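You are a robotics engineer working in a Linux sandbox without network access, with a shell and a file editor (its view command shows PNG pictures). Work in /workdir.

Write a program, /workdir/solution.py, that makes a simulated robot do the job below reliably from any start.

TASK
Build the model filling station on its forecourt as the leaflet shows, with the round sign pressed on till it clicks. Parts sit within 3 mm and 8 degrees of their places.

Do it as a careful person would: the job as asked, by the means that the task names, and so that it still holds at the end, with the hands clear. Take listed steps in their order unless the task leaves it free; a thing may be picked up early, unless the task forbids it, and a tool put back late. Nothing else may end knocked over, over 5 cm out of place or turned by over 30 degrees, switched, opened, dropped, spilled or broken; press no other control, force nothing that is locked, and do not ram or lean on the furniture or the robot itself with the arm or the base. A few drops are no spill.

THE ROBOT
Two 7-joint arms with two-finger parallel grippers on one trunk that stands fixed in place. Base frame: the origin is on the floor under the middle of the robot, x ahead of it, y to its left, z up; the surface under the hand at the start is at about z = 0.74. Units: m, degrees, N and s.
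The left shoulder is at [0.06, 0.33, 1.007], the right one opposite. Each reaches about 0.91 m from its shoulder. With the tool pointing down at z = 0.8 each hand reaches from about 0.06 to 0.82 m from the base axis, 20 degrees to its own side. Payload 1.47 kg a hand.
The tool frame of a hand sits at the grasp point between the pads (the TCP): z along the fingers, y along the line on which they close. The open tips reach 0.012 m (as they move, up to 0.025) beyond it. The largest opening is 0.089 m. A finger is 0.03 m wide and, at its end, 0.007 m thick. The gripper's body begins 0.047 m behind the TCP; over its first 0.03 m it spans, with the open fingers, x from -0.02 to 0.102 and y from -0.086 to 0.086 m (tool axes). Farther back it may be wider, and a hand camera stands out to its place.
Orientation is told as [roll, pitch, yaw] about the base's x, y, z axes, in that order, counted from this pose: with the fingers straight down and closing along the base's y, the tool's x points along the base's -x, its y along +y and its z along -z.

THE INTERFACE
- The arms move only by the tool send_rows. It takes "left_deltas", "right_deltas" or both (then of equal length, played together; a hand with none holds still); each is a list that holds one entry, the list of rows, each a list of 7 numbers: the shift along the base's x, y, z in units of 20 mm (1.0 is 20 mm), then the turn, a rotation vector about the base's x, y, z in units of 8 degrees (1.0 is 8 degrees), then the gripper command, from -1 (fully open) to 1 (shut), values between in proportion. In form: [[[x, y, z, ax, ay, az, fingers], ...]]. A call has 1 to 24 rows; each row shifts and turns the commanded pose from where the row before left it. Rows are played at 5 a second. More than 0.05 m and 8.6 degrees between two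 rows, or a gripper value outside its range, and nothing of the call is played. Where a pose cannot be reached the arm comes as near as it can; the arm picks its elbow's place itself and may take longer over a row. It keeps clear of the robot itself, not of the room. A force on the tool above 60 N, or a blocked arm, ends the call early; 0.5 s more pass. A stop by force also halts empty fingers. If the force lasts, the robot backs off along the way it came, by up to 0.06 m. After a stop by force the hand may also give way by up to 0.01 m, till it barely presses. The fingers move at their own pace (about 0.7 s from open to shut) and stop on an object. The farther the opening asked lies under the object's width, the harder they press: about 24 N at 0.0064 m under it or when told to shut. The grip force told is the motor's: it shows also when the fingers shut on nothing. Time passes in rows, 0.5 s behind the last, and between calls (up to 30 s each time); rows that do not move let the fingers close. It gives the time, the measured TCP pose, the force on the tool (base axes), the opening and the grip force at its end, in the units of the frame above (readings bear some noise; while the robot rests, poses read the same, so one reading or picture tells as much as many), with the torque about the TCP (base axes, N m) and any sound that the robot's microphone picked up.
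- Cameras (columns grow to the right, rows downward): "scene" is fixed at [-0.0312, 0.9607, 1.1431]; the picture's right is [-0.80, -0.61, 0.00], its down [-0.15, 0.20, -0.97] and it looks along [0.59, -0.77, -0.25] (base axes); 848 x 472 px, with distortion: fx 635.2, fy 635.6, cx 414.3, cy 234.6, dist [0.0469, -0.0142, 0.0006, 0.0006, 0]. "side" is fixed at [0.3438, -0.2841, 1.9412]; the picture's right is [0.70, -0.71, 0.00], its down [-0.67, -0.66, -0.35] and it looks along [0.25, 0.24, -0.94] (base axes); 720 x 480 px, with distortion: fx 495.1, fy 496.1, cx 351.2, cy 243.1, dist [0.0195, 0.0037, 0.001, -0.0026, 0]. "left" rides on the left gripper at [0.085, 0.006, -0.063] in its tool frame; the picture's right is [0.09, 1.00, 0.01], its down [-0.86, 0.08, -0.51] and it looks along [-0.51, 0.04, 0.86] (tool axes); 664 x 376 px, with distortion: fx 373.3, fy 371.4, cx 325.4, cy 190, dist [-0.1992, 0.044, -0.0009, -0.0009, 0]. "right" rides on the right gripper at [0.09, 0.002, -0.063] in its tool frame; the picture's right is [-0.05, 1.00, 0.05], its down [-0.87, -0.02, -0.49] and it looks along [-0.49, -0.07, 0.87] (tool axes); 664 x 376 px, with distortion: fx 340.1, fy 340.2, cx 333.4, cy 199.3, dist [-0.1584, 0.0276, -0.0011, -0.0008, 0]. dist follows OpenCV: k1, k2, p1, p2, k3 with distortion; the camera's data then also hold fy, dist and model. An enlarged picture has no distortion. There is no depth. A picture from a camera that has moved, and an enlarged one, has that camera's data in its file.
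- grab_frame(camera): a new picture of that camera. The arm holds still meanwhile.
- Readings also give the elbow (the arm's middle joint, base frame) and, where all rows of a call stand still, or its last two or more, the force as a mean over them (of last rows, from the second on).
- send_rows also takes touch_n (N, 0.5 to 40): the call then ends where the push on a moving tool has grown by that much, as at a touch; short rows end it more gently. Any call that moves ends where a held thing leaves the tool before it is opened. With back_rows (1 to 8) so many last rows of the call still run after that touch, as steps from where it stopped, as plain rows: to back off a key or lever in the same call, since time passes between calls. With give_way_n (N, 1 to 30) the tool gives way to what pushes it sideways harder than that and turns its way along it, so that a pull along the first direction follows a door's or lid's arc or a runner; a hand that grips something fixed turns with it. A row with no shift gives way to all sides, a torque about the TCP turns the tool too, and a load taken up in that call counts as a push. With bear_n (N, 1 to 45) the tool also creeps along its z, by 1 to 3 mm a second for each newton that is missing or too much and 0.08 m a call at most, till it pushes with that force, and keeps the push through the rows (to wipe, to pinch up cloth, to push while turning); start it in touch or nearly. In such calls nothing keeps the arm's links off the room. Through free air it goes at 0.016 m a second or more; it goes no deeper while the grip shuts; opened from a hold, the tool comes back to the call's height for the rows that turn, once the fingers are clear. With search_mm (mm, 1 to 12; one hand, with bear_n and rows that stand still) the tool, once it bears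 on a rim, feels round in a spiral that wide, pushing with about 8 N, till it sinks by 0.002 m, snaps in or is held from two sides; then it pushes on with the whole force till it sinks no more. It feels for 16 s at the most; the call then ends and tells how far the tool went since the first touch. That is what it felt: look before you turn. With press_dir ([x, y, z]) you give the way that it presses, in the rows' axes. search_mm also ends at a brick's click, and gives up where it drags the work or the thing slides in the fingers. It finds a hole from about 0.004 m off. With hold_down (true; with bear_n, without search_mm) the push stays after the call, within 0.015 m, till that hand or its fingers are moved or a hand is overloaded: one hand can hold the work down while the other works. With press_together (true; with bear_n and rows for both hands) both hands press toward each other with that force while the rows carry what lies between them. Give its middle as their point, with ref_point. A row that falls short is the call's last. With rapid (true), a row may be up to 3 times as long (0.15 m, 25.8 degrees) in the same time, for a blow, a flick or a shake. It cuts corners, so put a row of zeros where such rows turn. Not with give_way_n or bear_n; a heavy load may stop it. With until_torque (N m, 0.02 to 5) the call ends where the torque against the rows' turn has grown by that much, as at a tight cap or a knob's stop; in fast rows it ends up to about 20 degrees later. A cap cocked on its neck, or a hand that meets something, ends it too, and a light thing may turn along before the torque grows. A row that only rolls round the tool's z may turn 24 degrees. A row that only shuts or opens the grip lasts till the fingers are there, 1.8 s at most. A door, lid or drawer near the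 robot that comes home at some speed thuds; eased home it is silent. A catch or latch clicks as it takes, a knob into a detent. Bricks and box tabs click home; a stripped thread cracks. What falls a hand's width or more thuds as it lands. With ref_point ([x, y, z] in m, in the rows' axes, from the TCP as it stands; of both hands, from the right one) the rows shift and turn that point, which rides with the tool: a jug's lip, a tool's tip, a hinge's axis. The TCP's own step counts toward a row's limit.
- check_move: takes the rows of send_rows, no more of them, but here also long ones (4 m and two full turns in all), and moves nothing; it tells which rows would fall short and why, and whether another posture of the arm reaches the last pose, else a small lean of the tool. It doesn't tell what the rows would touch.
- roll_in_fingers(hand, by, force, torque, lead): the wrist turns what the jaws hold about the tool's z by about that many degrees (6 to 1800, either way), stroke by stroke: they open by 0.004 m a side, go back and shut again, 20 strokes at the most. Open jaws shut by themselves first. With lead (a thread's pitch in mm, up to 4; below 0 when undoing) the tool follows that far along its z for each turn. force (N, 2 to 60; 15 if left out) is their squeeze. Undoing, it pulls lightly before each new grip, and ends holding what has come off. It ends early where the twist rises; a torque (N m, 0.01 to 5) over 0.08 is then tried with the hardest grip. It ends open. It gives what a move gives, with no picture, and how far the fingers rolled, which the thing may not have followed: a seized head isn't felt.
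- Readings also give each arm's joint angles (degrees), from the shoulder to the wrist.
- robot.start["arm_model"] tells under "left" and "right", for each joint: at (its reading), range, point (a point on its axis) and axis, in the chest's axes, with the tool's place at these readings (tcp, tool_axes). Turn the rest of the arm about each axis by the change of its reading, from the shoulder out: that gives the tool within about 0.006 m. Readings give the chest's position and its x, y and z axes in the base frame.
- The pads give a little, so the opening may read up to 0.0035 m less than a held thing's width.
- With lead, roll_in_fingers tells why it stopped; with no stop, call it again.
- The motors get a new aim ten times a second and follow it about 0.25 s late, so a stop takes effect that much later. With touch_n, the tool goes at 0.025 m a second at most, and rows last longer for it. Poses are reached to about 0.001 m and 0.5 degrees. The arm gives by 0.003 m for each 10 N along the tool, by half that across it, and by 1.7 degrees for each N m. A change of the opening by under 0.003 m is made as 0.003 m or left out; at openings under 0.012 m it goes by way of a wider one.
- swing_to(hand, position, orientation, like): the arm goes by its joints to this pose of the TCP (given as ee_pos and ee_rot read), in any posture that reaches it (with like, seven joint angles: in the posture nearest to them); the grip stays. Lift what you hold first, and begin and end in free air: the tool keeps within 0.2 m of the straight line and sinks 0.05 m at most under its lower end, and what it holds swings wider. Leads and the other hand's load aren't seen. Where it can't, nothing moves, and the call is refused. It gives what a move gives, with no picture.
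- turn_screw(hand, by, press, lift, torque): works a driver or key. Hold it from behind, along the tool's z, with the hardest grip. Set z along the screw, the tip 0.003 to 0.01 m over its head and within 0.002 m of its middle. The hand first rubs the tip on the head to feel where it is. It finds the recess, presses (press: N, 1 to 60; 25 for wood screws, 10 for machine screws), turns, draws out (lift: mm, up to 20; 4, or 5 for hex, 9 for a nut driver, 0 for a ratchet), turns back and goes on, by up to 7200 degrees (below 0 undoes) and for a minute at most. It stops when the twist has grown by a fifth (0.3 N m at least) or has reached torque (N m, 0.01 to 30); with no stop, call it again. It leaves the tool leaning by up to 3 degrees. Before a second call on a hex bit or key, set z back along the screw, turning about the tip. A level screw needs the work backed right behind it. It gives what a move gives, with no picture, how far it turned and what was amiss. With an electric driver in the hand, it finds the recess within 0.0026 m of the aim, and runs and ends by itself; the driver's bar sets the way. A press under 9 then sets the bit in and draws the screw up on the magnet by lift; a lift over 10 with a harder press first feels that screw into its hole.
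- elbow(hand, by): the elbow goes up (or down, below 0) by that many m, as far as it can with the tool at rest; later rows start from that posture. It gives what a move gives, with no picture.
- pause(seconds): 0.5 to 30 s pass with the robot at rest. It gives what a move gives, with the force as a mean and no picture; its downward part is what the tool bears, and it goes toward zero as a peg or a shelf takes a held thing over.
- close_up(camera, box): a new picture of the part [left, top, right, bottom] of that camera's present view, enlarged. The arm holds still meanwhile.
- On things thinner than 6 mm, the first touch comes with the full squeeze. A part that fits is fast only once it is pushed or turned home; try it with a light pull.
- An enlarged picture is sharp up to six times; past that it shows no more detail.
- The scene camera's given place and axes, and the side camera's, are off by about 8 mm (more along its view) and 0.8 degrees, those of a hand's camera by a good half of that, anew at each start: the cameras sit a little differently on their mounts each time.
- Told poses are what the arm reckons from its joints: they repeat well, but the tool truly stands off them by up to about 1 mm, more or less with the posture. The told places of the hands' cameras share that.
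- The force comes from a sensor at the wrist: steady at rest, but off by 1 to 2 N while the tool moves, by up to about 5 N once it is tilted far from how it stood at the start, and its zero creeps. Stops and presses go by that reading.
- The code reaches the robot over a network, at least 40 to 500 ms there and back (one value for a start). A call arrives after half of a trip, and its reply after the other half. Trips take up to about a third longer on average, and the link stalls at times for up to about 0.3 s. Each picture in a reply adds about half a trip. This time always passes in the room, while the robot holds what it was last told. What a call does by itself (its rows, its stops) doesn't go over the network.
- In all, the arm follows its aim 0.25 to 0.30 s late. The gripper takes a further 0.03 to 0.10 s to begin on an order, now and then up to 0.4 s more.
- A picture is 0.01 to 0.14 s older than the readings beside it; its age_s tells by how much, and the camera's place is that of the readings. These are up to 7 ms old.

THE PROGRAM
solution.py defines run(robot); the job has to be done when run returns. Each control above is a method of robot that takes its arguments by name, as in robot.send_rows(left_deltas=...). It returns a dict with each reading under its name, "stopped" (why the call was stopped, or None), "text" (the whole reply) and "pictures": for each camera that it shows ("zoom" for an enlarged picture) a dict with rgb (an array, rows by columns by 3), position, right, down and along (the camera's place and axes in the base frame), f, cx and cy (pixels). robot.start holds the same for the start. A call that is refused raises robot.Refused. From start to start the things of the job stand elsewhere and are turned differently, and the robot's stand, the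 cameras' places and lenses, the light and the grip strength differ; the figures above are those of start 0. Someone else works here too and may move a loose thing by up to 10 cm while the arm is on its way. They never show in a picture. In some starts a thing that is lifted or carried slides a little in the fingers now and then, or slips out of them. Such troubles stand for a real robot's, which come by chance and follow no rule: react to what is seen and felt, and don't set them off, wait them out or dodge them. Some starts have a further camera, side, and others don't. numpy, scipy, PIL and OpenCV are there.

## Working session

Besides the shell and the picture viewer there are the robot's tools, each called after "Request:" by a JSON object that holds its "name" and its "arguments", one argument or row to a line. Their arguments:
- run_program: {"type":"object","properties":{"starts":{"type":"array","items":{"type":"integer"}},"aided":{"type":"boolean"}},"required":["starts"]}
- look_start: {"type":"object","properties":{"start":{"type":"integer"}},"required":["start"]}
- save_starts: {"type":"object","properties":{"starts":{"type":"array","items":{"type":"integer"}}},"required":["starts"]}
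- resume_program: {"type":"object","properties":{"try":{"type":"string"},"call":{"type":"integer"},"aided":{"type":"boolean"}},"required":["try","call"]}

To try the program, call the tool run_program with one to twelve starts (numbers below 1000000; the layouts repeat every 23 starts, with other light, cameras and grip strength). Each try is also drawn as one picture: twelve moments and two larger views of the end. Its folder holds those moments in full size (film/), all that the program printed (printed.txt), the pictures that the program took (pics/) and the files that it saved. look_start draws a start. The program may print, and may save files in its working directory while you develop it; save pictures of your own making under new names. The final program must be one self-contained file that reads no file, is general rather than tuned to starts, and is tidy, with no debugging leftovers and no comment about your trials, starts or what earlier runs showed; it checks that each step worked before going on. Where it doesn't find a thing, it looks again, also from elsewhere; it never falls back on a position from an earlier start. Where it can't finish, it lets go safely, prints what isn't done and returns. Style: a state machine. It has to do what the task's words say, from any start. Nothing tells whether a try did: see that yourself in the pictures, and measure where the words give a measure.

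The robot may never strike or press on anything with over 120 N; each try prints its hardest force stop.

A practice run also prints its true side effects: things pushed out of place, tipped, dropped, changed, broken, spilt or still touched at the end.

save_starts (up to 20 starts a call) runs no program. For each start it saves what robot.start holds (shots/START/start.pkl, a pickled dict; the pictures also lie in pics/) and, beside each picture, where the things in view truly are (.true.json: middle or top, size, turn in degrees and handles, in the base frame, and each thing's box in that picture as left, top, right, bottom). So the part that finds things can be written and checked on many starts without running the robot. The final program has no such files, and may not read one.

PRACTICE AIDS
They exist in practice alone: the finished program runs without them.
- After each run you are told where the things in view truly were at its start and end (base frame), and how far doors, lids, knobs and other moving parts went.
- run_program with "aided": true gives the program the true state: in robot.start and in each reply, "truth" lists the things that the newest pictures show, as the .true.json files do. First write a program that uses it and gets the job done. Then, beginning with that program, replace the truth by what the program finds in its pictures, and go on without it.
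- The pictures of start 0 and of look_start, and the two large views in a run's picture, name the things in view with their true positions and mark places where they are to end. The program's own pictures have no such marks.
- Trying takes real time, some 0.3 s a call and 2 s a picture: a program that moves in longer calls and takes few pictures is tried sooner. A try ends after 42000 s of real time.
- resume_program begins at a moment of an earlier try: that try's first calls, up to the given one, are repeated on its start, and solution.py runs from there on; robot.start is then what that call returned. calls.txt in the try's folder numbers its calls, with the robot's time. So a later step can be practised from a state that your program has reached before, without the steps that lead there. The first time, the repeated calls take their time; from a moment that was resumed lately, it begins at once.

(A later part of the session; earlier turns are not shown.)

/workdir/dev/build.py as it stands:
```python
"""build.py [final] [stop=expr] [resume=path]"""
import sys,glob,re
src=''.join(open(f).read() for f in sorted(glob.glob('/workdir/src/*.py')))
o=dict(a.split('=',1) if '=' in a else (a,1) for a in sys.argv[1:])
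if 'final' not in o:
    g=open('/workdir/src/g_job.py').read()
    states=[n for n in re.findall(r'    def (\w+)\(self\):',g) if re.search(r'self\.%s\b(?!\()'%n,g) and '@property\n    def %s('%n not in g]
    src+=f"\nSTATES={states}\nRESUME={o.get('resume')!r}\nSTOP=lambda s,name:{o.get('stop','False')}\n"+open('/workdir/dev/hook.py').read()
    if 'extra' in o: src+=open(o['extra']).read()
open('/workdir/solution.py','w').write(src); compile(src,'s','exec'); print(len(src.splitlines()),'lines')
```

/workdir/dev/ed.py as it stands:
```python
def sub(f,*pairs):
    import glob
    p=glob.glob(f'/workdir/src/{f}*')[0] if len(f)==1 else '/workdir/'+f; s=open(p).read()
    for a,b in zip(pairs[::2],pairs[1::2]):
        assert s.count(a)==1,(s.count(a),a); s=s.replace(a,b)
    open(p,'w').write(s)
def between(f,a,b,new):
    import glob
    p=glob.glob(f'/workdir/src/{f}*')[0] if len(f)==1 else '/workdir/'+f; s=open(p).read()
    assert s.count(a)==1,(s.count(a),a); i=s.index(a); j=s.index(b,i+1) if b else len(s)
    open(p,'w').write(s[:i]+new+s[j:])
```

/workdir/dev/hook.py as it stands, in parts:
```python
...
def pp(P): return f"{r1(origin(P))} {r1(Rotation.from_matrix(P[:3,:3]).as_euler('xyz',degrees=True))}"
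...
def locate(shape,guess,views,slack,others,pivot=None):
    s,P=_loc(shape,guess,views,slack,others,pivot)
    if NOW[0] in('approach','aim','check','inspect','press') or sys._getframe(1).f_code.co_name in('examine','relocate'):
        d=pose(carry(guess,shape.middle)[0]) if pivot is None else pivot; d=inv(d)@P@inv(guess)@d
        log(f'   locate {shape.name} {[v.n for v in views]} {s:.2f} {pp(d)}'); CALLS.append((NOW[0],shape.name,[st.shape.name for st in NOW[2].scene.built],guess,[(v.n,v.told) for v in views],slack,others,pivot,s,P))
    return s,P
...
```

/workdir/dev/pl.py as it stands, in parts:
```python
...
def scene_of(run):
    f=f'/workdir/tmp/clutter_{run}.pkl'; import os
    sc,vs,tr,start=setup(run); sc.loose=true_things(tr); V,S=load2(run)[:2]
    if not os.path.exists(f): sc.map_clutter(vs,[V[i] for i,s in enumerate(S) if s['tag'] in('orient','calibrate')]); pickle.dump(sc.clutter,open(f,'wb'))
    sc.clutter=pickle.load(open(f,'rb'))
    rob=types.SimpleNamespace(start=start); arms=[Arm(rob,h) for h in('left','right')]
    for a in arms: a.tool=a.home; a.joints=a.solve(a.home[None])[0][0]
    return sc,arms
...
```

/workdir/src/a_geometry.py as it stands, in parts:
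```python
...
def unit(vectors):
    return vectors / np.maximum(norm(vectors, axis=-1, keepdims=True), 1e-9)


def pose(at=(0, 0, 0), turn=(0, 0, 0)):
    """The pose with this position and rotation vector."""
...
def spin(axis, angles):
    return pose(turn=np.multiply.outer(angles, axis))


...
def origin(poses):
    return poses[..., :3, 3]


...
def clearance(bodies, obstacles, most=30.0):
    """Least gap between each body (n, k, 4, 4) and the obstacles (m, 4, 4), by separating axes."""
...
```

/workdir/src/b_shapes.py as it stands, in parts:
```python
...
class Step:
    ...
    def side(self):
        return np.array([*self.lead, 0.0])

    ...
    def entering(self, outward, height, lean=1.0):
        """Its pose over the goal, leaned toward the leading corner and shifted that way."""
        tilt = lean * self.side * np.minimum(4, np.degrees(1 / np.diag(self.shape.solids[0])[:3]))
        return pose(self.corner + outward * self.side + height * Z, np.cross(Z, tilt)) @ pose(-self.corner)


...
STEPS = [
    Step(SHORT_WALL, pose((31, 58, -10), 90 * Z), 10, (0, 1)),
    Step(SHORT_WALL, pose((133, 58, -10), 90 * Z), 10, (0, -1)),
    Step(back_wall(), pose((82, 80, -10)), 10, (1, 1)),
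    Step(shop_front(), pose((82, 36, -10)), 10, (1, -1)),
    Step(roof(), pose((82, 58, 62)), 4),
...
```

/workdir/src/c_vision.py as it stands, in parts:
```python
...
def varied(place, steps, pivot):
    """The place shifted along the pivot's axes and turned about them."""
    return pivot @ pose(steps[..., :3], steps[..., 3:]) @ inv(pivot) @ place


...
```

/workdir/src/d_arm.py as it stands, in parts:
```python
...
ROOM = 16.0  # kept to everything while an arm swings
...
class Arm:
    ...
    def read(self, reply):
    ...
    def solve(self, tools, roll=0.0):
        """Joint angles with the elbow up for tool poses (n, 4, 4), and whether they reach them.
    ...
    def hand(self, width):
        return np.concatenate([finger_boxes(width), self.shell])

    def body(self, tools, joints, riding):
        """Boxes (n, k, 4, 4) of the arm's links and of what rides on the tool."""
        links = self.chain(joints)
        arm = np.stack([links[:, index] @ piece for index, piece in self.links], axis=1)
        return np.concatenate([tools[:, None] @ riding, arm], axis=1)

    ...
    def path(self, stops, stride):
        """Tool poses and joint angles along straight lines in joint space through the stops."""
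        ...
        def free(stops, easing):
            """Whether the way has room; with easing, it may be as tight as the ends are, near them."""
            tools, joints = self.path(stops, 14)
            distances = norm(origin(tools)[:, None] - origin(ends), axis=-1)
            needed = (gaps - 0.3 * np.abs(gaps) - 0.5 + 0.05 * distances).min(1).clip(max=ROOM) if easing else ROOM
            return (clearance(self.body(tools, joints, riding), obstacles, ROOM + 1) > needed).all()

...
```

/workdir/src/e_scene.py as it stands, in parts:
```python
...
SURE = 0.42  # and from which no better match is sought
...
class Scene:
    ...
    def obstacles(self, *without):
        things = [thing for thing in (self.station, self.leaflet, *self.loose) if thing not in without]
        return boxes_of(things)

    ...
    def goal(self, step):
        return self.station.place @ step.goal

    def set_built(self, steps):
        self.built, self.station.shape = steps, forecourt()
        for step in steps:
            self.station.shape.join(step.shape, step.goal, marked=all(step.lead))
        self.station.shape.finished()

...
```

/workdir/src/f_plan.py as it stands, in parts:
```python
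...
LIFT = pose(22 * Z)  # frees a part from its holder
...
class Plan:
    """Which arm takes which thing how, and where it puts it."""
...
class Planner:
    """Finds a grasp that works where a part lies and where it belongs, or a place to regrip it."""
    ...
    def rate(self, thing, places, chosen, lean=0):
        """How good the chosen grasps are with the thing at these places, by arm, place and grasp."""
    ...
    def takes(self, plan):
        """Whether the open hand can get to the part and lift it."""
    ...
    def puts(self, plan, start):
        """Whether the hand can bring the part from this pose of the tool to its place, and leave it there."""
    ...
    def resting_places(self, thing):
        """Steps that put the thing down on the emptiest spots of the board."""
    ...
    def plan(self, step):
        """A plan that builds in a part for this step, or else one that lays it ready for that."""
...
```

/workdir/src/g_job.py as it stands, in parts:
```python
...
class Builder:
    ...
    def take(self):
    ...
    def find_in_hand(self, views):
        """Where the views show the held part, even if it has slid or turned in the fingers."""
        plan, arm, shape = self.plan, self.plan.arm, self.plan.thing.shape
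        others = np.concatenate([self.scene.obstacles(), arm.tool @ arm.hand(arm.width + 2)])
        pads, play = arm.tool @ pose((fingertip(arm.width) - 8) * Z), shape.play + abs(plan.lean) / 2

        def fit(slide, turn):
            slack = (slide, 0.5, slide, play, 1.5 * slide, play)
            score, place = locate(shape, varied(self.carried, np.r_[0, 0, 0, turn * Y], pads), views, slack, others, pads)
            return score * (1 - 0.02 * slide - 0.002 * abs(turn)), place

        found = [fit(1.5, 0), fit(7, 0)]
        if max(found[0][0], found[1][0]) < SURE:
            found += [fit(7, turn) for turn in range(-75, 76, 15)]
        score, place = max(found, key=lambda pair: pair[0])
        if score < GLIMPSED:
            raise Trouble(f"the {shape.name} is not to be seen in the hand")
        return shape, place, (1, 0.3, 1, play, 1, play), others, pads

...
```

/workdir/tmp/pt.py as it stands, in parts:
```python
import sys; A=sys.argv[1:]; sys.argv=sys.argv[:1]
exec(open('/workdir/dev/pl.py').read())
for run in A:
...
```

```bash
cd /workdir && cat > tmp/pt2.py <<'E'
import sys; A=sys.argv[1:]; sys.argv=sys.argv[:1]
exec(open('/workdir/dev/pl.py').read())
def why(arm,end,riding,obst):
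    j=arm.solve(end[None])[0][0]; print('  gap',clearance(arm.body(end[None],j[None],riding),obst))
    inward, aside, back = unit((arm.shoulder - origin(end)) * [1, 1, 0]), end[:3, 1], -end[:3, 2]
    for d in (Z, back, Z + 0.5 * inward, 0.7 * (back + aside), 0.7 * (back - aside)):
        T=pose(np.outer([15,35,55,80,110,140,220],d))@end; J,ok=arm.solve(T,j[6]); B=arm.body(T,J,riding)
        g=np.array([clearance(B[:,k:k+1],obst) for k in range(B.shape[1])]); print('   ',ok*1,np.round(g.min(0)),g.argmin(0))
for run in A:
    sc,arms=scene_of(run); P=Planner(arms,sc); step=STEPS[-1]; th=[t for t in sc.loose if t.shape is step.shape][0]; sc.loose=[th]; sc.set_built(STEPS[:-1])
    G=P.grasps[step.shape]; ev=np.arange(len(G.merits)); put=P.rate(th,sc.goal(step)[None],ev)[:,0]+G.merits
    a,g=np.argwhere(put>-np.inf)[5]; arm=arms[a]; grasp=G.tools[g]; obst=np.concatenate([P.obstacles(th), sc.floor])
    why(arm,sc.goal(step)@step.entering(10,18)@grasp,np.concatenate([arm.hand(42), inv(grasp) @ step.shape.solids]),obst)
    for k in range(2):
        p=P.plan(step); th.place=sc.goal(p.step); print('staged',pp(p.step.goal))
        if p.step is step: break
        tk=P.rate(th,th.place[None],ev)[:,0]
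        for a,g in np.argwhere(put+tk>-np.inf):
            pl=Plan(arms[a],th,step,G.tools[g],G.widths[g],0); print(a,g,P.takes(pl),P.puts(pl,LIFT@pl.take),np.round(arms[a].solve(pl.take[None])[0][0]))
    rests=P.resting_places(th); pls=np.array([sc.goal(r) for r in rests]); gs=np.nonzero(put.max(0)>-np.inf)[0]
    on=(P.rate(th,pls,gs)+put[:,None,gs]).max((0,2)); print(len(rests),[(pp(r.goal),round(o,1)) for r,o in zip(rests,on) if o>-9])
E
python3 tmp/pt2.py 023_start1 023_start19
```

```text
  gap [2.22275212]
    [1 1 1 1 1 1 1] [ -7. -12.  -7.   6.  28.  30.  30.] [ 2  2  1 19 19  0  0]
    [1 1 1 1 1 1 1] [ 4.  3.  3. 10.  6.  6. 30.] [ 2  0  0 18 19 19  0]
    [1 1 1 1 1 1 1] [-6.  3. 12. 26. 30. 30. 30.] [2 2 2 1 0 0 0]
    [1 1 1 1 1 1 1] [ 4. 12. 26. 30. 30. 30. 30.] [2 2 3 0 0 0 0]
    [1 1 1 1 1 1 1] [  3.  -8. -11. -25.  -4.   0.  30.] [ 1  1 19 19 22 20  0]
staged [-260.  -50.  -16.] [ 0.   0.  -8.4]
0 426 True True [ -25.   49.    0.   95.   59.   88. -147.]
0 427 True True [ -25.   48.    0.   95.   59.   88. -147.]
0 428 True True [ -24.   48.    0.   96.   59.   87. -148.]
0 429 True True [ -24.   48.    0.   96.   59.   87. -148.]
0 462 True True [ -22.   42.    0.  100.   55.   79. -145.]
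0 463 True True [ -22.   42.    0.  101.   55.   78. -145.]
0 464 True False [ -21.   42.    0.  101.   56.   78. -145.]
staged [-40. -66.  -2.] [0. 0. 0.]
144 [('[220. -50. -16.] [ 0.   0.  81.6]', np.float64(3.2)), ('[-260.  -70.  -16.] [  0.    0.  141.6]', np.float64(2.9)), ('[-280.  -70.  -16.] [  0.    0.  -38.4]', np.float64(3.0)), ('[-280.  -30.  -16.] [ 0.   0.  -8.4]', np.float64(3.1)), ('[-260.  -50.  -16.] [ 0.   0.  21.6]', np.float64(2.8)), ('[280. -70. -16.] [ 0.   0.  51.6]', np.float64(2.4)), ('[220. -10. -16.] [ 0.   0.  81.6]', np.float64(3.1)), ('[-260.  -70.  -16.] [  0.    0.  111.6]', np.float64(2.5)), ('[-280.  -70.  -16.] [  0.    0.  141.6]', np.float64(2.8)), ('[-260.  -90.  -16.] [  0.    0.  171.6]', np.float64(2.8)), ('[-260.  -70.  -16.] [ 0.   0.  -8.4]', np.float64(3.0)), ('[-260.  -90.  -16.] [ 0.   0.  21.6]', np.float64(2.7)), ('[-260.  -70.  -16.] [ 0.   0.  51.6]', np.float64(2.3)), ('[-280.  -70.  -16.] [  0.    0.  111.6]', np.float64(2.5)), ('[-260.  -70.  -16.] [ 0.   0.  21.6]', np.float64(2.7)), ('[-300.  -50.  -16.] [ 0.   0.  51.6]', np.float64(2.4)), ('[-300.  -70.  -16.] [  0.    0.  111.6]', np.float64(2.4)), ('[-280.  -70.  -16.] [  0.    0.  171.6]', np.float64(1.8)), ('[-280.  -50.  -16.] [ 0.   0.  21.6]', np.float64(2.8)), ('[-300.  -70.  -16.] [ 0.   0.  51.6]', np.float64(2.4))]
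  gap [2.22275212]
    [1 1 1 1 1 1 1] [ -7. -12.  -7.   6.  28.  30.  30.] [ 2  2  1 19 19  0  0]
    [1 1 1 1 1 1 1] [ 4.  3.  3. 10.  6.  6. 30.] [ 2  0  0 18 19 19  0]
    [1 1 1 1 1 1 1] [ -7. -17. -18.  -2.  28.  30.  30.] [ 2  0  0 19 19  0  0]
    [1 1 0 0 0 0 0] [   4.   12.   26.   12.   30.   29. -193.] [ 2  2  3 24  0 24 25]
    [1 1 1 1 1 1 1] [  3.  -8. -11. -25.  -4.   0.  30.] [ 1  1 19 19 22 20  0]
staged [-260.  -50.  -16.] [  0.    0.  156.4]
staged [-240.  -70.  -16.] [   0.     0.  -113.6]
1 462 True False [  17.   41.    0.  106. -109.   42.  143.]
1 463 True False [  17.   41.    0.  105. -109.   42.  143.]
1 464 True False [  16.   42.    0.  105. -109.   42.  143.]
144 [('[-280.  -50.  -16.] [  0.    0.  -53.6]', np.float64(2.7)), ('[-260.  -50.  -16.] [  0.    0.  -53.6]', np.float64(2.7)), ('[-260.  -70.  -16.] [  0.    0.  -23.6]', np.float64(3.1))]
```

```bash
cd /workdir && python3 - <<'E'
import sys; sys.path.insert(0,'dev')
from ed import *
between('d',"        def ways_out(end, joints, gap):","        if not reached:\n            return None",'''        def escapes(end, joints, courses):
            for shifts in courses:
                stops = [joints]
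                for stop, fine in zip(*self.solve(pose(shifts) @ end, joints[6])):
                    if not (fine and free([stops[-1], stop], True)):
                        break
                    stops = stops + [stop]
                    if free([stop], False):
                        yield stops

        def ways_out(end, joints, gap):
            """Ways into free air: straight ones, or else bent ones."""
            inward, aside, back = unit((self.shoulder - origin(end)) * [1, 1, 0]), end[:3, 1], -end[:3, 2]
            directions = [Z, back, Z + 0.5 * inward, 0.7 * (back + aside), 0.7 * (back - aside)]
            straight = [np.outer([35, 80, 140, 220], direction) for direction in directions]
            bent = [sidestep + np.outer([0, 50, 110, 180], direction) for direction in directions[:3]
                    for sidestep in (25 * (back + aside), 25 * (back - aside), 70 * back)]
            ways = [[joints]] * bool(gap > ROOM) + list(escapes(end, joints, straight))
            return ways or list(escapes(end, joints, bent))

''')
E
cat > tmp/pt3.py <<'E'
import sys; A=sys.argv[1:]; sys.argv=sys.argv[:1]
exec(open('/workdir/dev/pl.py').read())
for run in A:
    sc,arms=scene_of(run); P=Planner(arms,sc); step=STEPS[-1]; th=[t for t in sc.loose if t.shape is step.shape][0]; sc.loose=[th]; sc.set_built(STEPS[:-1]); P0=th.place
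    G=P.grasps[step.shape]; ev=np.arange(len(G.merits)); put=P.rate(th,sc.goal(step)[None],ev)[:,0]+G.merits
    for trial in range(3):
      th.place=P0; t=time.time(); print(run,end=' ')
      for k in range(3):
        p=P.plan(step); th.place=sc.goal(p.step); print(p.arm.side[0],pp(p.step.goal),end=' ')
        if p.step is step: break
        tk=P.rate(th,th.place[None],ev)[:,0]
        for a,g in np.argwhere(put+tk>-np.inf)[:2]:
            pl=Plan(arms[a],th,step,G.tools[g],G.widths[g],0); print(a,P.takes(pl),P.puts(pl,LIFT@pl.take),end=' ')
      print(f'{time.time()-t:.0f}s')
E
(python3 tmp/pt3.py 023_start1 023_start18 >tmp/e1.txt 2>&1 & python3 tmp/pt3.py 023_start19 024_start5 > tmp/e2.txt 2>&1; wait); cat tmp/e1.txt tmp/e2.txt
```

```text
023_start1 l [-260.  -50.  -16.] [ 0.   0.  -8.4] 0 True True 0 True True l [-40. -66.  -2.] [0. 0. 0.] 15s
023_start1 l [-280.  -30.  -16.] [ 0.   0.  -8.4] 0 True True 0 True True l [-40. -66.  -2.] [0. 0. 0.] 14s
023_start1 l [-260.  -50.  -16.] [ 0.   0.  -8.4] 0 True True 0 True True l [-40. -66.  -2.] [0. 0. 0.] 15s
023_start18 r [-280.  -70.  -16.] [ 0.   0.  38.5] r [-280.  -90.  -16.] [  0.    0.  -21.5] 1 True True 1 True True r [-40. -66.  -2.] [0. 0. 0.] 21s
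023_start18 r [-240.  -30.  -16.] [   0.     0.  -171.5] r [-260.  -50.  -16.] [0.  0.  8.5] 1 True True 1 True True r [-40. -66.  -2.] [0. 0. 0.] 20s
023_start18 r [-260.  -70.  -16.] [   0.     0.  -171.5] r [-280.  -50.  -16.] [0.  0.  8.5] 1 True True 1 True True r [-40. -66.  -2.] [0. 0. 0.] 20s
023_start19 r [-280.  -50.  -16.] [  0.    0.  156.4] r [-260.  -30.  -16.] [  0.    0.  -23.6] 1 True True 1 True True r [-40. -66.  -2.] [0. 0. 0.] 20s
023_start19 r [-280.  -10.  -16.] [   0.     0.  -173.6] r [-280.  -30.  -16.] [  0.    0.  -23.6] 1 True True 1 True True r [-40. -66.  -2.] [0. 0. 0.] 20s
023_start19 r [-280.  -50.  -16.] [  0.    0.  156.4] r [-280.  -50.  -16.] [  0.    0.  -23.6] 1 True True 1 True True r [-40. -66.  -2.] [0. 0. 0.] 20s
024_start5 r [240. -30. -16.] [ 0.   0.  83.4] 0 True True 0 True True l [-40. -66.  -2.] [0. 0. 0.] 32s
024_start5 r [240. -50. -16.] [ 0.   0.  83.4] 0 True True 0 True True l [-40. -66.  -2.] [0. 0. 0.] 21s
024_start5 r [240. -30. -16.] [ 0.   0.  83.4] 0 True True 0 True True l [-40. -66.  -2.] [0. 0. 0.] 18s
```

```bash
cd /workdir && python3 - <<'E'
import sys; sys.path.insert(0,'dev')
from ed import *
sub('g','''        def fit(slide, turn):
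            slack = (slide, 0.5, slide, play, 1.5 * slide, play)
            score, place = locate(shape, varied(self.carried, np.r_[0, 0, 0, turn * Y], pads), views, slack, others, pads)
''','''        def fit(slide, turn, guess=self.carried):
            slack = (slide, 0.5, slide, play, 1.5 * slide, play)
            score, place = locate(shape, varied(guess, np.r_[0, 0, 0, turn * Y], pads), views, slack, others, pads)
''','''        if max(found[0][0], found[1][0]) < SURE:
''','''        if len(shape.twins) == 1:
            found.append(fit(7, 0, self.carried @ spin(Z, 180)))
        if max(score for score, _ in found) < SURE:
''',"even if it has slid or turned in the fingers.","even if it has slid or turned in the fingers or is back to front.")
E
python3 dev/build.py "stop=s.setbacks>3"
```

```text
2047 lines
```

Request:
{"name": "run_program", "arguments": {
  "starts": [24,25,26,27,28,30],
  "aided": true
}}

```text
start 24: the program ran to its end; ended at 1115 s after 631 calls; force stops 0; side effects: fuelstop sign is still touched; picture: runs/032_start24/film.png
truly, at the start (base frame, m): shop front middle [0.776, 0.312, 0.795], turned -82.0 degrees; long shop wall middle [0.672, 0.297, 0.795], turned -82.0 degrees; short shop wall middle [0.74, 0.333, 0.795], turned 178.0 degrees; short shop wall middle [0.701, 0.269, 0.795], turned -178.0 degrees; shop roof middle [0.494, 0.005, 0.761], turned 83.0 degrees; red fuel pump middle [0.734, -0.153, 0.787], turned 33.0 degrees; green fuel pump middle [0.747, -0.216, 0.787], turned -78.0 degrees; canopy column middle [0.844, -0.185, 0.808], turned -101.0 degrees; canopy column middle [0.842, -0.211, 0.808], turned -82.0 degrees; station canopy middle [0.588, -0.219, 0.763], turned 125.0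 degrees; sign pole middle [0.833, -0.252, 0.807], turned -97.0 degrees; model taxi middle [0.545, 0.316, 0.774], turned -2.0 degrees; round sign middle [0.725, -0.269, 0.764], turned -92.0 degrees
truly, at the end (base frame, m): shop front middle [0.708, -0.046, 0.801], turned -82.0 degrees; long shop wall middle [0.752, -0.039, 0.801], turned -82.0 degrees; short shop wall middle [0.723, 0.008, 0.801], turned 99.0 degrees; short shop wall middle [0.738, -0.093, 0.801], turned -81.0 degrees; shop roof middle [0.73, -0.043, 0.845], turned -82.0 degrees; red fuel pump middle [0.64, 0.088, 0.799], turned 98.0 degrees; green fuel pump middle [0.646, 0.048, 0.799], turned 98.0 degrees; canopy column middle [0.651, 0.009, 0.814], turned 8.0 degrees; canopy column middle [0.634, 0.128, 0.814], turned -82.0 degrees; station canopy middle [0.643, 0.068, 0.865], turned 98.0 degrees; sign pole middle [0.616, -0.096, 0.811], turned 98.0 degrees; model taxi middle [0.545, 0.316, 0.774], turned -2.0 degrees; round sign middle [0.615, -0.095, 0.912], turned 98.0 degrees; plaster forecourt middle [0.66, 0.03, 0.767], turned -82.0 degrees; blue project board middle [0.69, 0.035, 0.759], turned -82.0 degrees; club t-shirt middle [0.95, 0.106, 0.786], its own corners (two of the hem, then the upper outer ends) [[0.956, 0.025, 0.751], [0.926, 0.102, 0.751], [1.042, 0.139, 0.753], [0.892, 0.038, 0.754]], the middle of its top edge [0.987, 0.206, 0.751], 17% lying open
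choose: there is no place to look from
recover: the right hand has no free way
aim: the forecourt is not where it was
aim: the forecourt is not where it was
Not done: sign, taxi, click of the sign
goals shop fr 708,-46,802; long wa 751,-40,802; short w 722,8,802; short w 737,-93,802; roof 730,-43,845; red pum 640,88,800; green p 646,49,800; column 635,128,814; column 652,9,814; canopy 643,68,866; pole 616,-95,812; taxi 590,61,790; sign 616,-95,882; F [660.7, 30.4, 774.2]
robot 1115 s real 1659 s calls 631 pics 148

start 25: the program ran to its end; ended at 122 s after 60 calls; force stops 0; side effects: none; picture: runs/032_start25/film.png
truly, at the start (base frame, m): shop front middle [0.843, 0.241, 0.789], turned 82.0 degrees; long shop wall middle [0.739, 0.256, 0.789], turned 82.0 degrees; short shop wall middle [0.796, 0.288, 0.789], turned 172.0 degrees; short shop wall middle [0.759, 0.209, 0.789], turned 162.0 degrees; shop roof middle [0.664, 0.282, 0.76], turned 89.0 degrees; red fuel pump middle [0.647, -0.265, 0.78], turned 63.0 degrees; green fuel pump middle [0.663, -0.235, 0.78], turned -177.0 degrees; canopy column middle [0.768, -0.196, 0.801], turned -117.0 degrees; canopy column middle [0.733, -0.281, 0.801], turned 92.0 degrees; station canopy middle [0.466, -0.241, 0.755], turned -153.0 degrees; sign pole middle [0.73, -0.333, 0.801], turned 93.0 degrees; model taxi middle [0.58, 0.331, 0.768], turned 44.0 degrees; round sign middle [0.61, -0.299, 0.757], turned -158.0 degrees; plaster forecourt middle [0.653, 0.003, 0.761], turned -98.0 degrees; blue project board middle [0.682, -0.001, 0.753], turned -98.0 degrees; model filling station leaflet middle [0.885, -0.398, 0.876], turned -98.0 degrees
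truly, at the end (base frame, m): shop front middle [0.843, 0.241, 0.789], turned 82.0 degrees; long shop wall middle [0.739, 0.256, 0.789], turned 82.0 degrees; short shop wall middle [0.796, 0.288, 0.789], turned 172.0 degrees; short shop wall middle [0.759, 0.209, 0.789], turned 162.0 degrees; shop roof middle [0.664, 0.282, 0.76], turned 89.0 degrees; red fuel pump middle [0.647, -0.265, 0.78], turned 63.0 degrees; green fuel pump middle [0.663, -0.235, 0.78], turned -177.0 degrees; canopy column middle [0.768, -0.196, 0.801], turned -117.0 degrees; canopy column middle [0.733, -0.281, 0.801], turned 92.0 degrees; station canopy middle [0.466, -0.241, 0.755], turned -153.0 degrees; sign pole middle [0.73, -0.333, 0.801], turned 93.0 degrees; model taxi middle [0.58, 0.331, 0.768], turned 44.0 degrees; round sign middle [0.61, -0.299, 0.757], turned -158.0 degrees; plaster forecourt middle [0.653, 0.003, 0.761], turned -98.0 degrees
orient: the leaflet is not to be seen
orient: the leaflet is not to be seen
orient: the leaflet is not to be seen
orient: the leaflet is not to be seen
Not done: short wall, short wall, long wall, shop front, roof, red pump, green pump, column, column, canopy, pole, sign, taxi, click of the sign
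robot 122 s real 122 s calls 60 pics 16

start 26: the program ran to its end; ended at 1250 s after 682 calls; force stops 0; side effects: none; picture: runs/032_start26/film.png
truly, at the start (base frame, m): shop front middle [0.779, 0.364, 0.788], turned -85.0 degrees; long shop wall middle [0.674, 0.355, 0.788], turned -85.0 degrees; short shop wall middle [0.7, 0.398, 0.788], turned 177.0 degrees; short shop wall middle [0.705, 0.307, 0.788], turned 174.0 degrees; shop roof middle [0.611, 0.343, 0.759], turned -98.0 degrees; red fuel pump middle [0.721, -0.193, 0.779], turned -86.0 degrees; green fuel pump middle [0.7, -0.094, 0.779], turned -99.0 degrees; canopy column middle [0.792, -0.12, 0.8], turned -16.0 degrees; canopy column middle [0.797, -0.147, 0.8], turned 97.0 degrees; station canopy middle [0.631, -0.252, 0.756], turned -52.0 degrees; sign pole middle [0.83, -0.194, 0.8], turned 106.0 degrees; model taxi middle [0.474, 0.333, 0.762], turned 51.0 degrees; round sign middle [0.661, -0.126, 0.756], turned 2.0 degrees
truly, at the end (base frame, m): shop front middle [0.69, 0.009, 0.794], turned -84.0 degrees; long shop wall middle [0.734, 0.014, 0.794], turned 95.0 degrees; short shop wall middle [0.718, -0.039, 0.794], turned -85.0 degrees; short shop wall middle [0.708, 0.063, 0.794], turned -85.0 degrees; shop roof middle [0.713, 0.012, 0.837], turned 95.0 degrees; red fuel pump middle [0.629, 0.147, 0.791], turned -85.0 degrees; green fuel pump middle [0.632, 0.107, 0.791], turned -85.0 degrees; canopy column middle [0.625, 0.186, 0.806], turned -84.0 degrees; canopy column middle [0.636, 0.067, 0.806], turned -174.0 degrees; station canopy middle [0.631, 0.127, 0.858], turned -84.0 degrees; sign pole middle [0.596, -0.035, 0.804], turned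 96.0 degrees; model taxi middle [0.577, 0.121, 0.78], turned -85.0 degrees; round sign middle [0.596, -0.035, 0.874], turned 95.0 degrees
choose: the right hand has no free way
The filling station is built.
goals shop fr 690,9,794; long wa 734,13,794; short w 707,62,794; short w 717,-40,794; roof 712,11,837; red pum 629,146,791; green p 633,106,791; column 625,185,806; column 636,66,806; canopy 631,126,858; pole 596,-36,803; taxi 577,121,781; sign 596,-36,874; F [646.6, 86.9, 765.6]
robot 1250 s real 1909 s calls 682 pics 158

start 27: the program ran to its end; ended at 1380 s after 729 calls; force stops 0; side effects: fuelstop taxi is still touched; fuelstop canopy is still touched; picture: runs/032_start27/film.png
truly, at the start (base frame, m): shop front middle [0.588, -0.257, 0.779], turned -103.0 degrees; long shop wall middle [0.486, -0.233, 0.779], turned -103.0 degrees; short shop wall middle [0.554, -0.286, 0.779], turned 5.0 degrees; short shop wall middle [0.566, -0.197, 0.779], turned -24.0 degrees; shop roof middle [0.681, -0.367, 0.751], turned 79.0 degrees; red fuel pump middle [0.686, 0.245, 0.771], turned -105.0 degrees; green fuel pump middle [0.684, 0.206, 0.771], turned -163.0 degrees; canopy column middle [0.624, 0.227, 0.792], turned -14.0 degrees; canopy column middle [0.596, 0.26, 0.792], turned -166.0 degrees; station canopy middle [0.843, 0.276, 0.747], turned 11.0 degrees; sign pole middle [0.642, 0.327, 0.791], turned -101.0 degrees; model taxi middle [0.849, -0.268, 0.75], turned 53.0 degrees; round sign middle [0.685, 0.3, 0.748], turned -80.0 degrees; model filling station leaflet middle [0.501, 0.407, 0.866], turned 77.0 degrees; plaster forecourt middle [0.696, -0.014, 0.751], turned 77.0 degrees; blue project board middle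 [0.667, -0.007, 0.743], turned 77.0 degrees
truly, at the end (base frame, m): shop front middle [0.679, 0.076, 0.785], turned 77.0 degrees; long shop wall middle [0.637, 0.086, 0.785], turned 77.0 degrees; short shop wall middle [0.669, 0.13, 0.785], turned 77.0 degrees; short shop wall middle [0.646, 0.03, 0.785], turned -103.0 degrees; shop roof middle [0.658, 0.081, 0.829], turned 76.0 degrees; red fuel pump middle [0.693, -0.074, 0.783], turned -103.0 degrees; green fuel pump middle [0.703, -0.035, 0.783], turned 77.0 degrees; canopy column middle [0.684, -0.113, 0.798], turned -13.0 degrees; canopy column middle [0.71, 0.005, 0.798], turned 77.0 degrees; station canopy middle [0.694, -0.053, 0.851], turned 79.0 degrees; sign pole middle [0.783, 0.088, 0.795], turned -103.0 degrees; model taxi middle [0.752, -0.069, 0.804], turned 76.0 degrees; round sign middle [0.783, 0.088, 0.866], turned 77.0 degrees; plaster forecourt middle [0.696, -0.013, 0.751], turned 77.0 degrees; blue project board middle [0.666, -0.006, 0.743], turned 77.0 degrees; club t-shirt middle [0.4, 0.021, 0.77], its own corners (two of the hem, then the upper outer ends) [[0.424, 0.099, 0.735], [0.423, 0.017, 0.735], [0.301, 0.025, 0.736], [0.479, 0.064, 0.738]], the middle of its top edge [0.328, -0.058, 0.735], 17% lying open
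take: the hand met something on its way to the sign
aim: the forecourt is not where it was
aim: the forecourt is not where it was
aim: the forecourt is not where it was
Not done: taxi
goals shop fr 679,75,785; long wa 637,85,785; short w 646,30,785; short w 670,129,785; roof 658,80,828; red pum 694,-74,783; green p 703,-35,783; column 685,-113,798; column 712,4,798; canopy 699,-55,849; pole 783,88,795; taxi 751,-67,773; sign 783,88,865; F [696.0, -13.3, 757.3]
robot 1380 s real 1976 s calls 729 pics 170

start 28: the program ran to its end; ended at 1117 s after 643 calls; force stops 0; side effects: none; picture: runs/032_start28/film.png
truly, at the start (base frame, m): shop front middle [0.67, 0.26, 0.79], turned 97.0 degrees; long shop wall middle [0.774, 0.272, 0.79], turned 97.0 degrees; short shop wall middle [0.717, 0.306, 0.79], turned -173.0 degrees; short shop wall middle [0.727, 0.226, 0.79], turned -173.0 degrees; shop roof middle [0.584, 0.227, 0.762], turned -45.0 degrees; red fuel pump middle [0.738, -0.281, 0.782], turned -89.0 degrees; green fuel pump middle [0.706, -0.189, 0.782], turned 21.0 degrees; canopy column middle [0.801, -0.178, 0.803], turned 7.0 degrees; canopy column middle [0.805, -0.257, 0.803], turned 81.0 degrees; station canopy middle [0.6, -0.276, 0.758], turned 82.0 degrees; sign pole middle [0.833, -0.307, 0.802], turned 93.0 degrees; model taxi middle [0.463, 0.193, 0.765], turned 121.0 degrees; round sign middle [0.701, -0.256, 0.759], turned 161.0 degrees; plaster forecourt middle [0.651, -0.006, 0.762], turned -83.0 degrees; blue project board middle [0.681, -0.003, 0.754], turned -83.0 degrees
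truly, at the end (base frame, m): shop front middle [0.696, -0.084, 0.796], turned -83.0 degrees; long shop wall middle [0.74, -0.079, 0.796], turned 97.0 degrees; short shop wall middle [0.725, -0.132, 0.796], turned -83.0 degrees; short shop wall middle [0.713, -0.031, 0.796], turned -83.0 degrees; shop roof middle [0.719, -0.082, 0.84], turned -83.0 degrees; red fuel pump middle [0.632, 0.051, 0.794], turned -83.0 degrees; green fuel pump middle [0.636, 0.011, 0.794], turned 96.0 degrees; canopy column middle [0.627, 0.091, 0.809], turned 96.0 degrees; canopy column middle [0.641, -0.028, 0.809], turned -173.0 degrees; station canopy middle [0.634, 0.032, 0.86], turned 97.0 degrees; sign pole middle [0.603, -0.132, 0.806], turned 96.0 degrees; model taxi middle [0.581, 0.025, 0.783], turned -83.0 degrees; round sign middle [0.603, -0.132, 0.877], turned 94.0 degrees
The filling station is built.
goals shop fr 695,-86,798; long wa 739,-81,798; short w 711,-32,798; short w 722,-134,798; roof 717,-83,841; red pum 631,50,795; green p 636,10,795; column 627,90,810; column 640,-29,810; canopy 634,30,862; pole 601,-132,807; taxi 580,24,785; sign 601,-132,878; F [650.1, -8.1, 769.6]
robot 1117 s real 1672 s calls 643 pics 146

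start 30: the program ran to its end; ended at 1172 s after 633 calls; force stops 0; side effects: none; picture: runs/032_start30/film.png
truly, at the start (base frame, m): shop front middle [0.457, -0.324, 0.792], turned 77.0 degrees; long shop wall middle [0.577, -0.356, 0.792], turned 82.0 degrees; short shop wall middle [0.519, -0.388, 0.792], turned -8.0 degrees; short shop wall middle [0.51, -0.291, 0.792], turned -13.0 degrees; shop roof middle [0.663, -0.368, 0.763], turned 94.0 degrees; red fuel pump middle [0.634, 0.103, 0.783], turned 122.0 degrees; green fuel pump middle [0.661, 0.184, 0.783], turned 72.0 degrees; canopy column middle [0.552, 0.125, 0.804], turned -98.0 degrees; canopy column middle [0.585, 0.181, 0.804], turned 117.0 degrees; station canopy middle [0.765, 0.104, 0.76], turned 141.0 degrees; sign pole middle [0.568, 0.234, 0.804], turned -98.0 degrees; model taxi middle [0.748, -0.44, 0.767], turned 123.0 degrees; round sign middle [0.612, 0.218, 0.76], turned -114.0 degrees; model filling station leaflet middle [0.435, 0.299, 0.878], turned 82.0 degrees; club t-shirt middle [0.366, -0.093, 0.783], its own corners (two of the hem, then the upper outer ends) [[0.384, -0.014, 0.748], [0.39, -0.096, 0.747], [0.268, -0.098, 0.749], [0.441, -0.045, 0.75]], the middle of its top edge [0.302, -0.178, 0.747], 17% lying open; blue project board middle [0.635, -0.1, 0.756], turned 82.0 degrees
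truly, at the end (base frame, m): shop front middle [0.641, -0.017, 0.798], turned 82.0 degrees; long shop wall middle [0.597, -0.011, 0.798], turned -98.0 degrees; short shop wall middle [0.626, 0.036, 0.798], turned 81.0 degrees; short shop wall middle [0.611, -0.065, 0.798], turned 82.0 degrees; shop roof middle [0.619, -0.014, 0.841], turned 82.0 degrees; red fuel pump middle [0.668, -0.165, 0.795], turned 82.0 degrees; green fuel pump middle [0.674, -0.125, 0.795], turned 82.0 degrees; canopy column middle [0.662, -0.204, 0.81], turned 172.0 degrees; canopy column middle [0.68, -0.086, 0.81], turned 172.0 degrees; station canopy middle [0.67, -0.145, 0.862], turned 82.0 degrees; sign pole middle [0.568, 0.234, 0.804], turned -98.0 degrees; model taxi middle [0.748, -0.44, 0.767], turned 123.0 degrees; round sign middle [0.612, 0.218, 0.76], turned -114.0 degrees; club t-shirt middle [0.366, -0.093, 0.783], its own corners (two of the hem, then the upper outer ends) [[0.384, -0.014, 0.748], [0.39, -0.096, 0.747], [0.268, -0.098, 0.749], [0.441, -0.045, 0.75]], the middle of its top edge [0.302, -0.178, 0.747], 17% lying open; blue project board middle [0.635, -0.1, 0.756], turned 82.0 degrees; model filling station leaflet middle [0.435, 0.299, 0.878], turned 82.0 degrees
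aim: row 1 steps farther than a row can; nothing moved
choose: there is no way to bring the pole to its place
solution.py:1506: UserWarning: Gimbal lock detected. Setting third angle to zero since it is not possible to uniquely determine all angles.
  state = state()
choose: there is no way to bring the pole to its place
choose: there is no way to bring the pole to its place
Not done: pole, sign, taxi, click of the sign
goals shop fr 641,-18,798; long wa 598,-11,798; short w 612,-65,798; short w 627,36,798; roof 619,-14,841; red pum 668,-165,795; green p 674,-125,795; column 662,-205,810; column 680,-86,810; canopy 671,-145,862; pole 743,4,808; taxi 724,-153,786; sign 743,4,878; F [664.8, -103.9, 769.8]
robot 1172 s real 1692 s calls 631 pics 164
```

```bash
cd /workdir && wc -l src/* && ls runs | tail -20
```

```text
  154 src/a_geometry.py
  331 src/b_shapes.py
  259 src/c_vision.py
  268 src/d_arm.py
  239 src/e_scene.py
  228 src/f_plan.py
  445 src/g_job.py
 1924 total
024_start5
025_start0
025_start10
025_start13
026_start0
026_start10
026_start13
027_start13
028_start13
029_start0
029_start10
029_start13
030_start0
031_start10
032_start24
032_start25
032_start26
032_start27
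032_start28
032_start30
```

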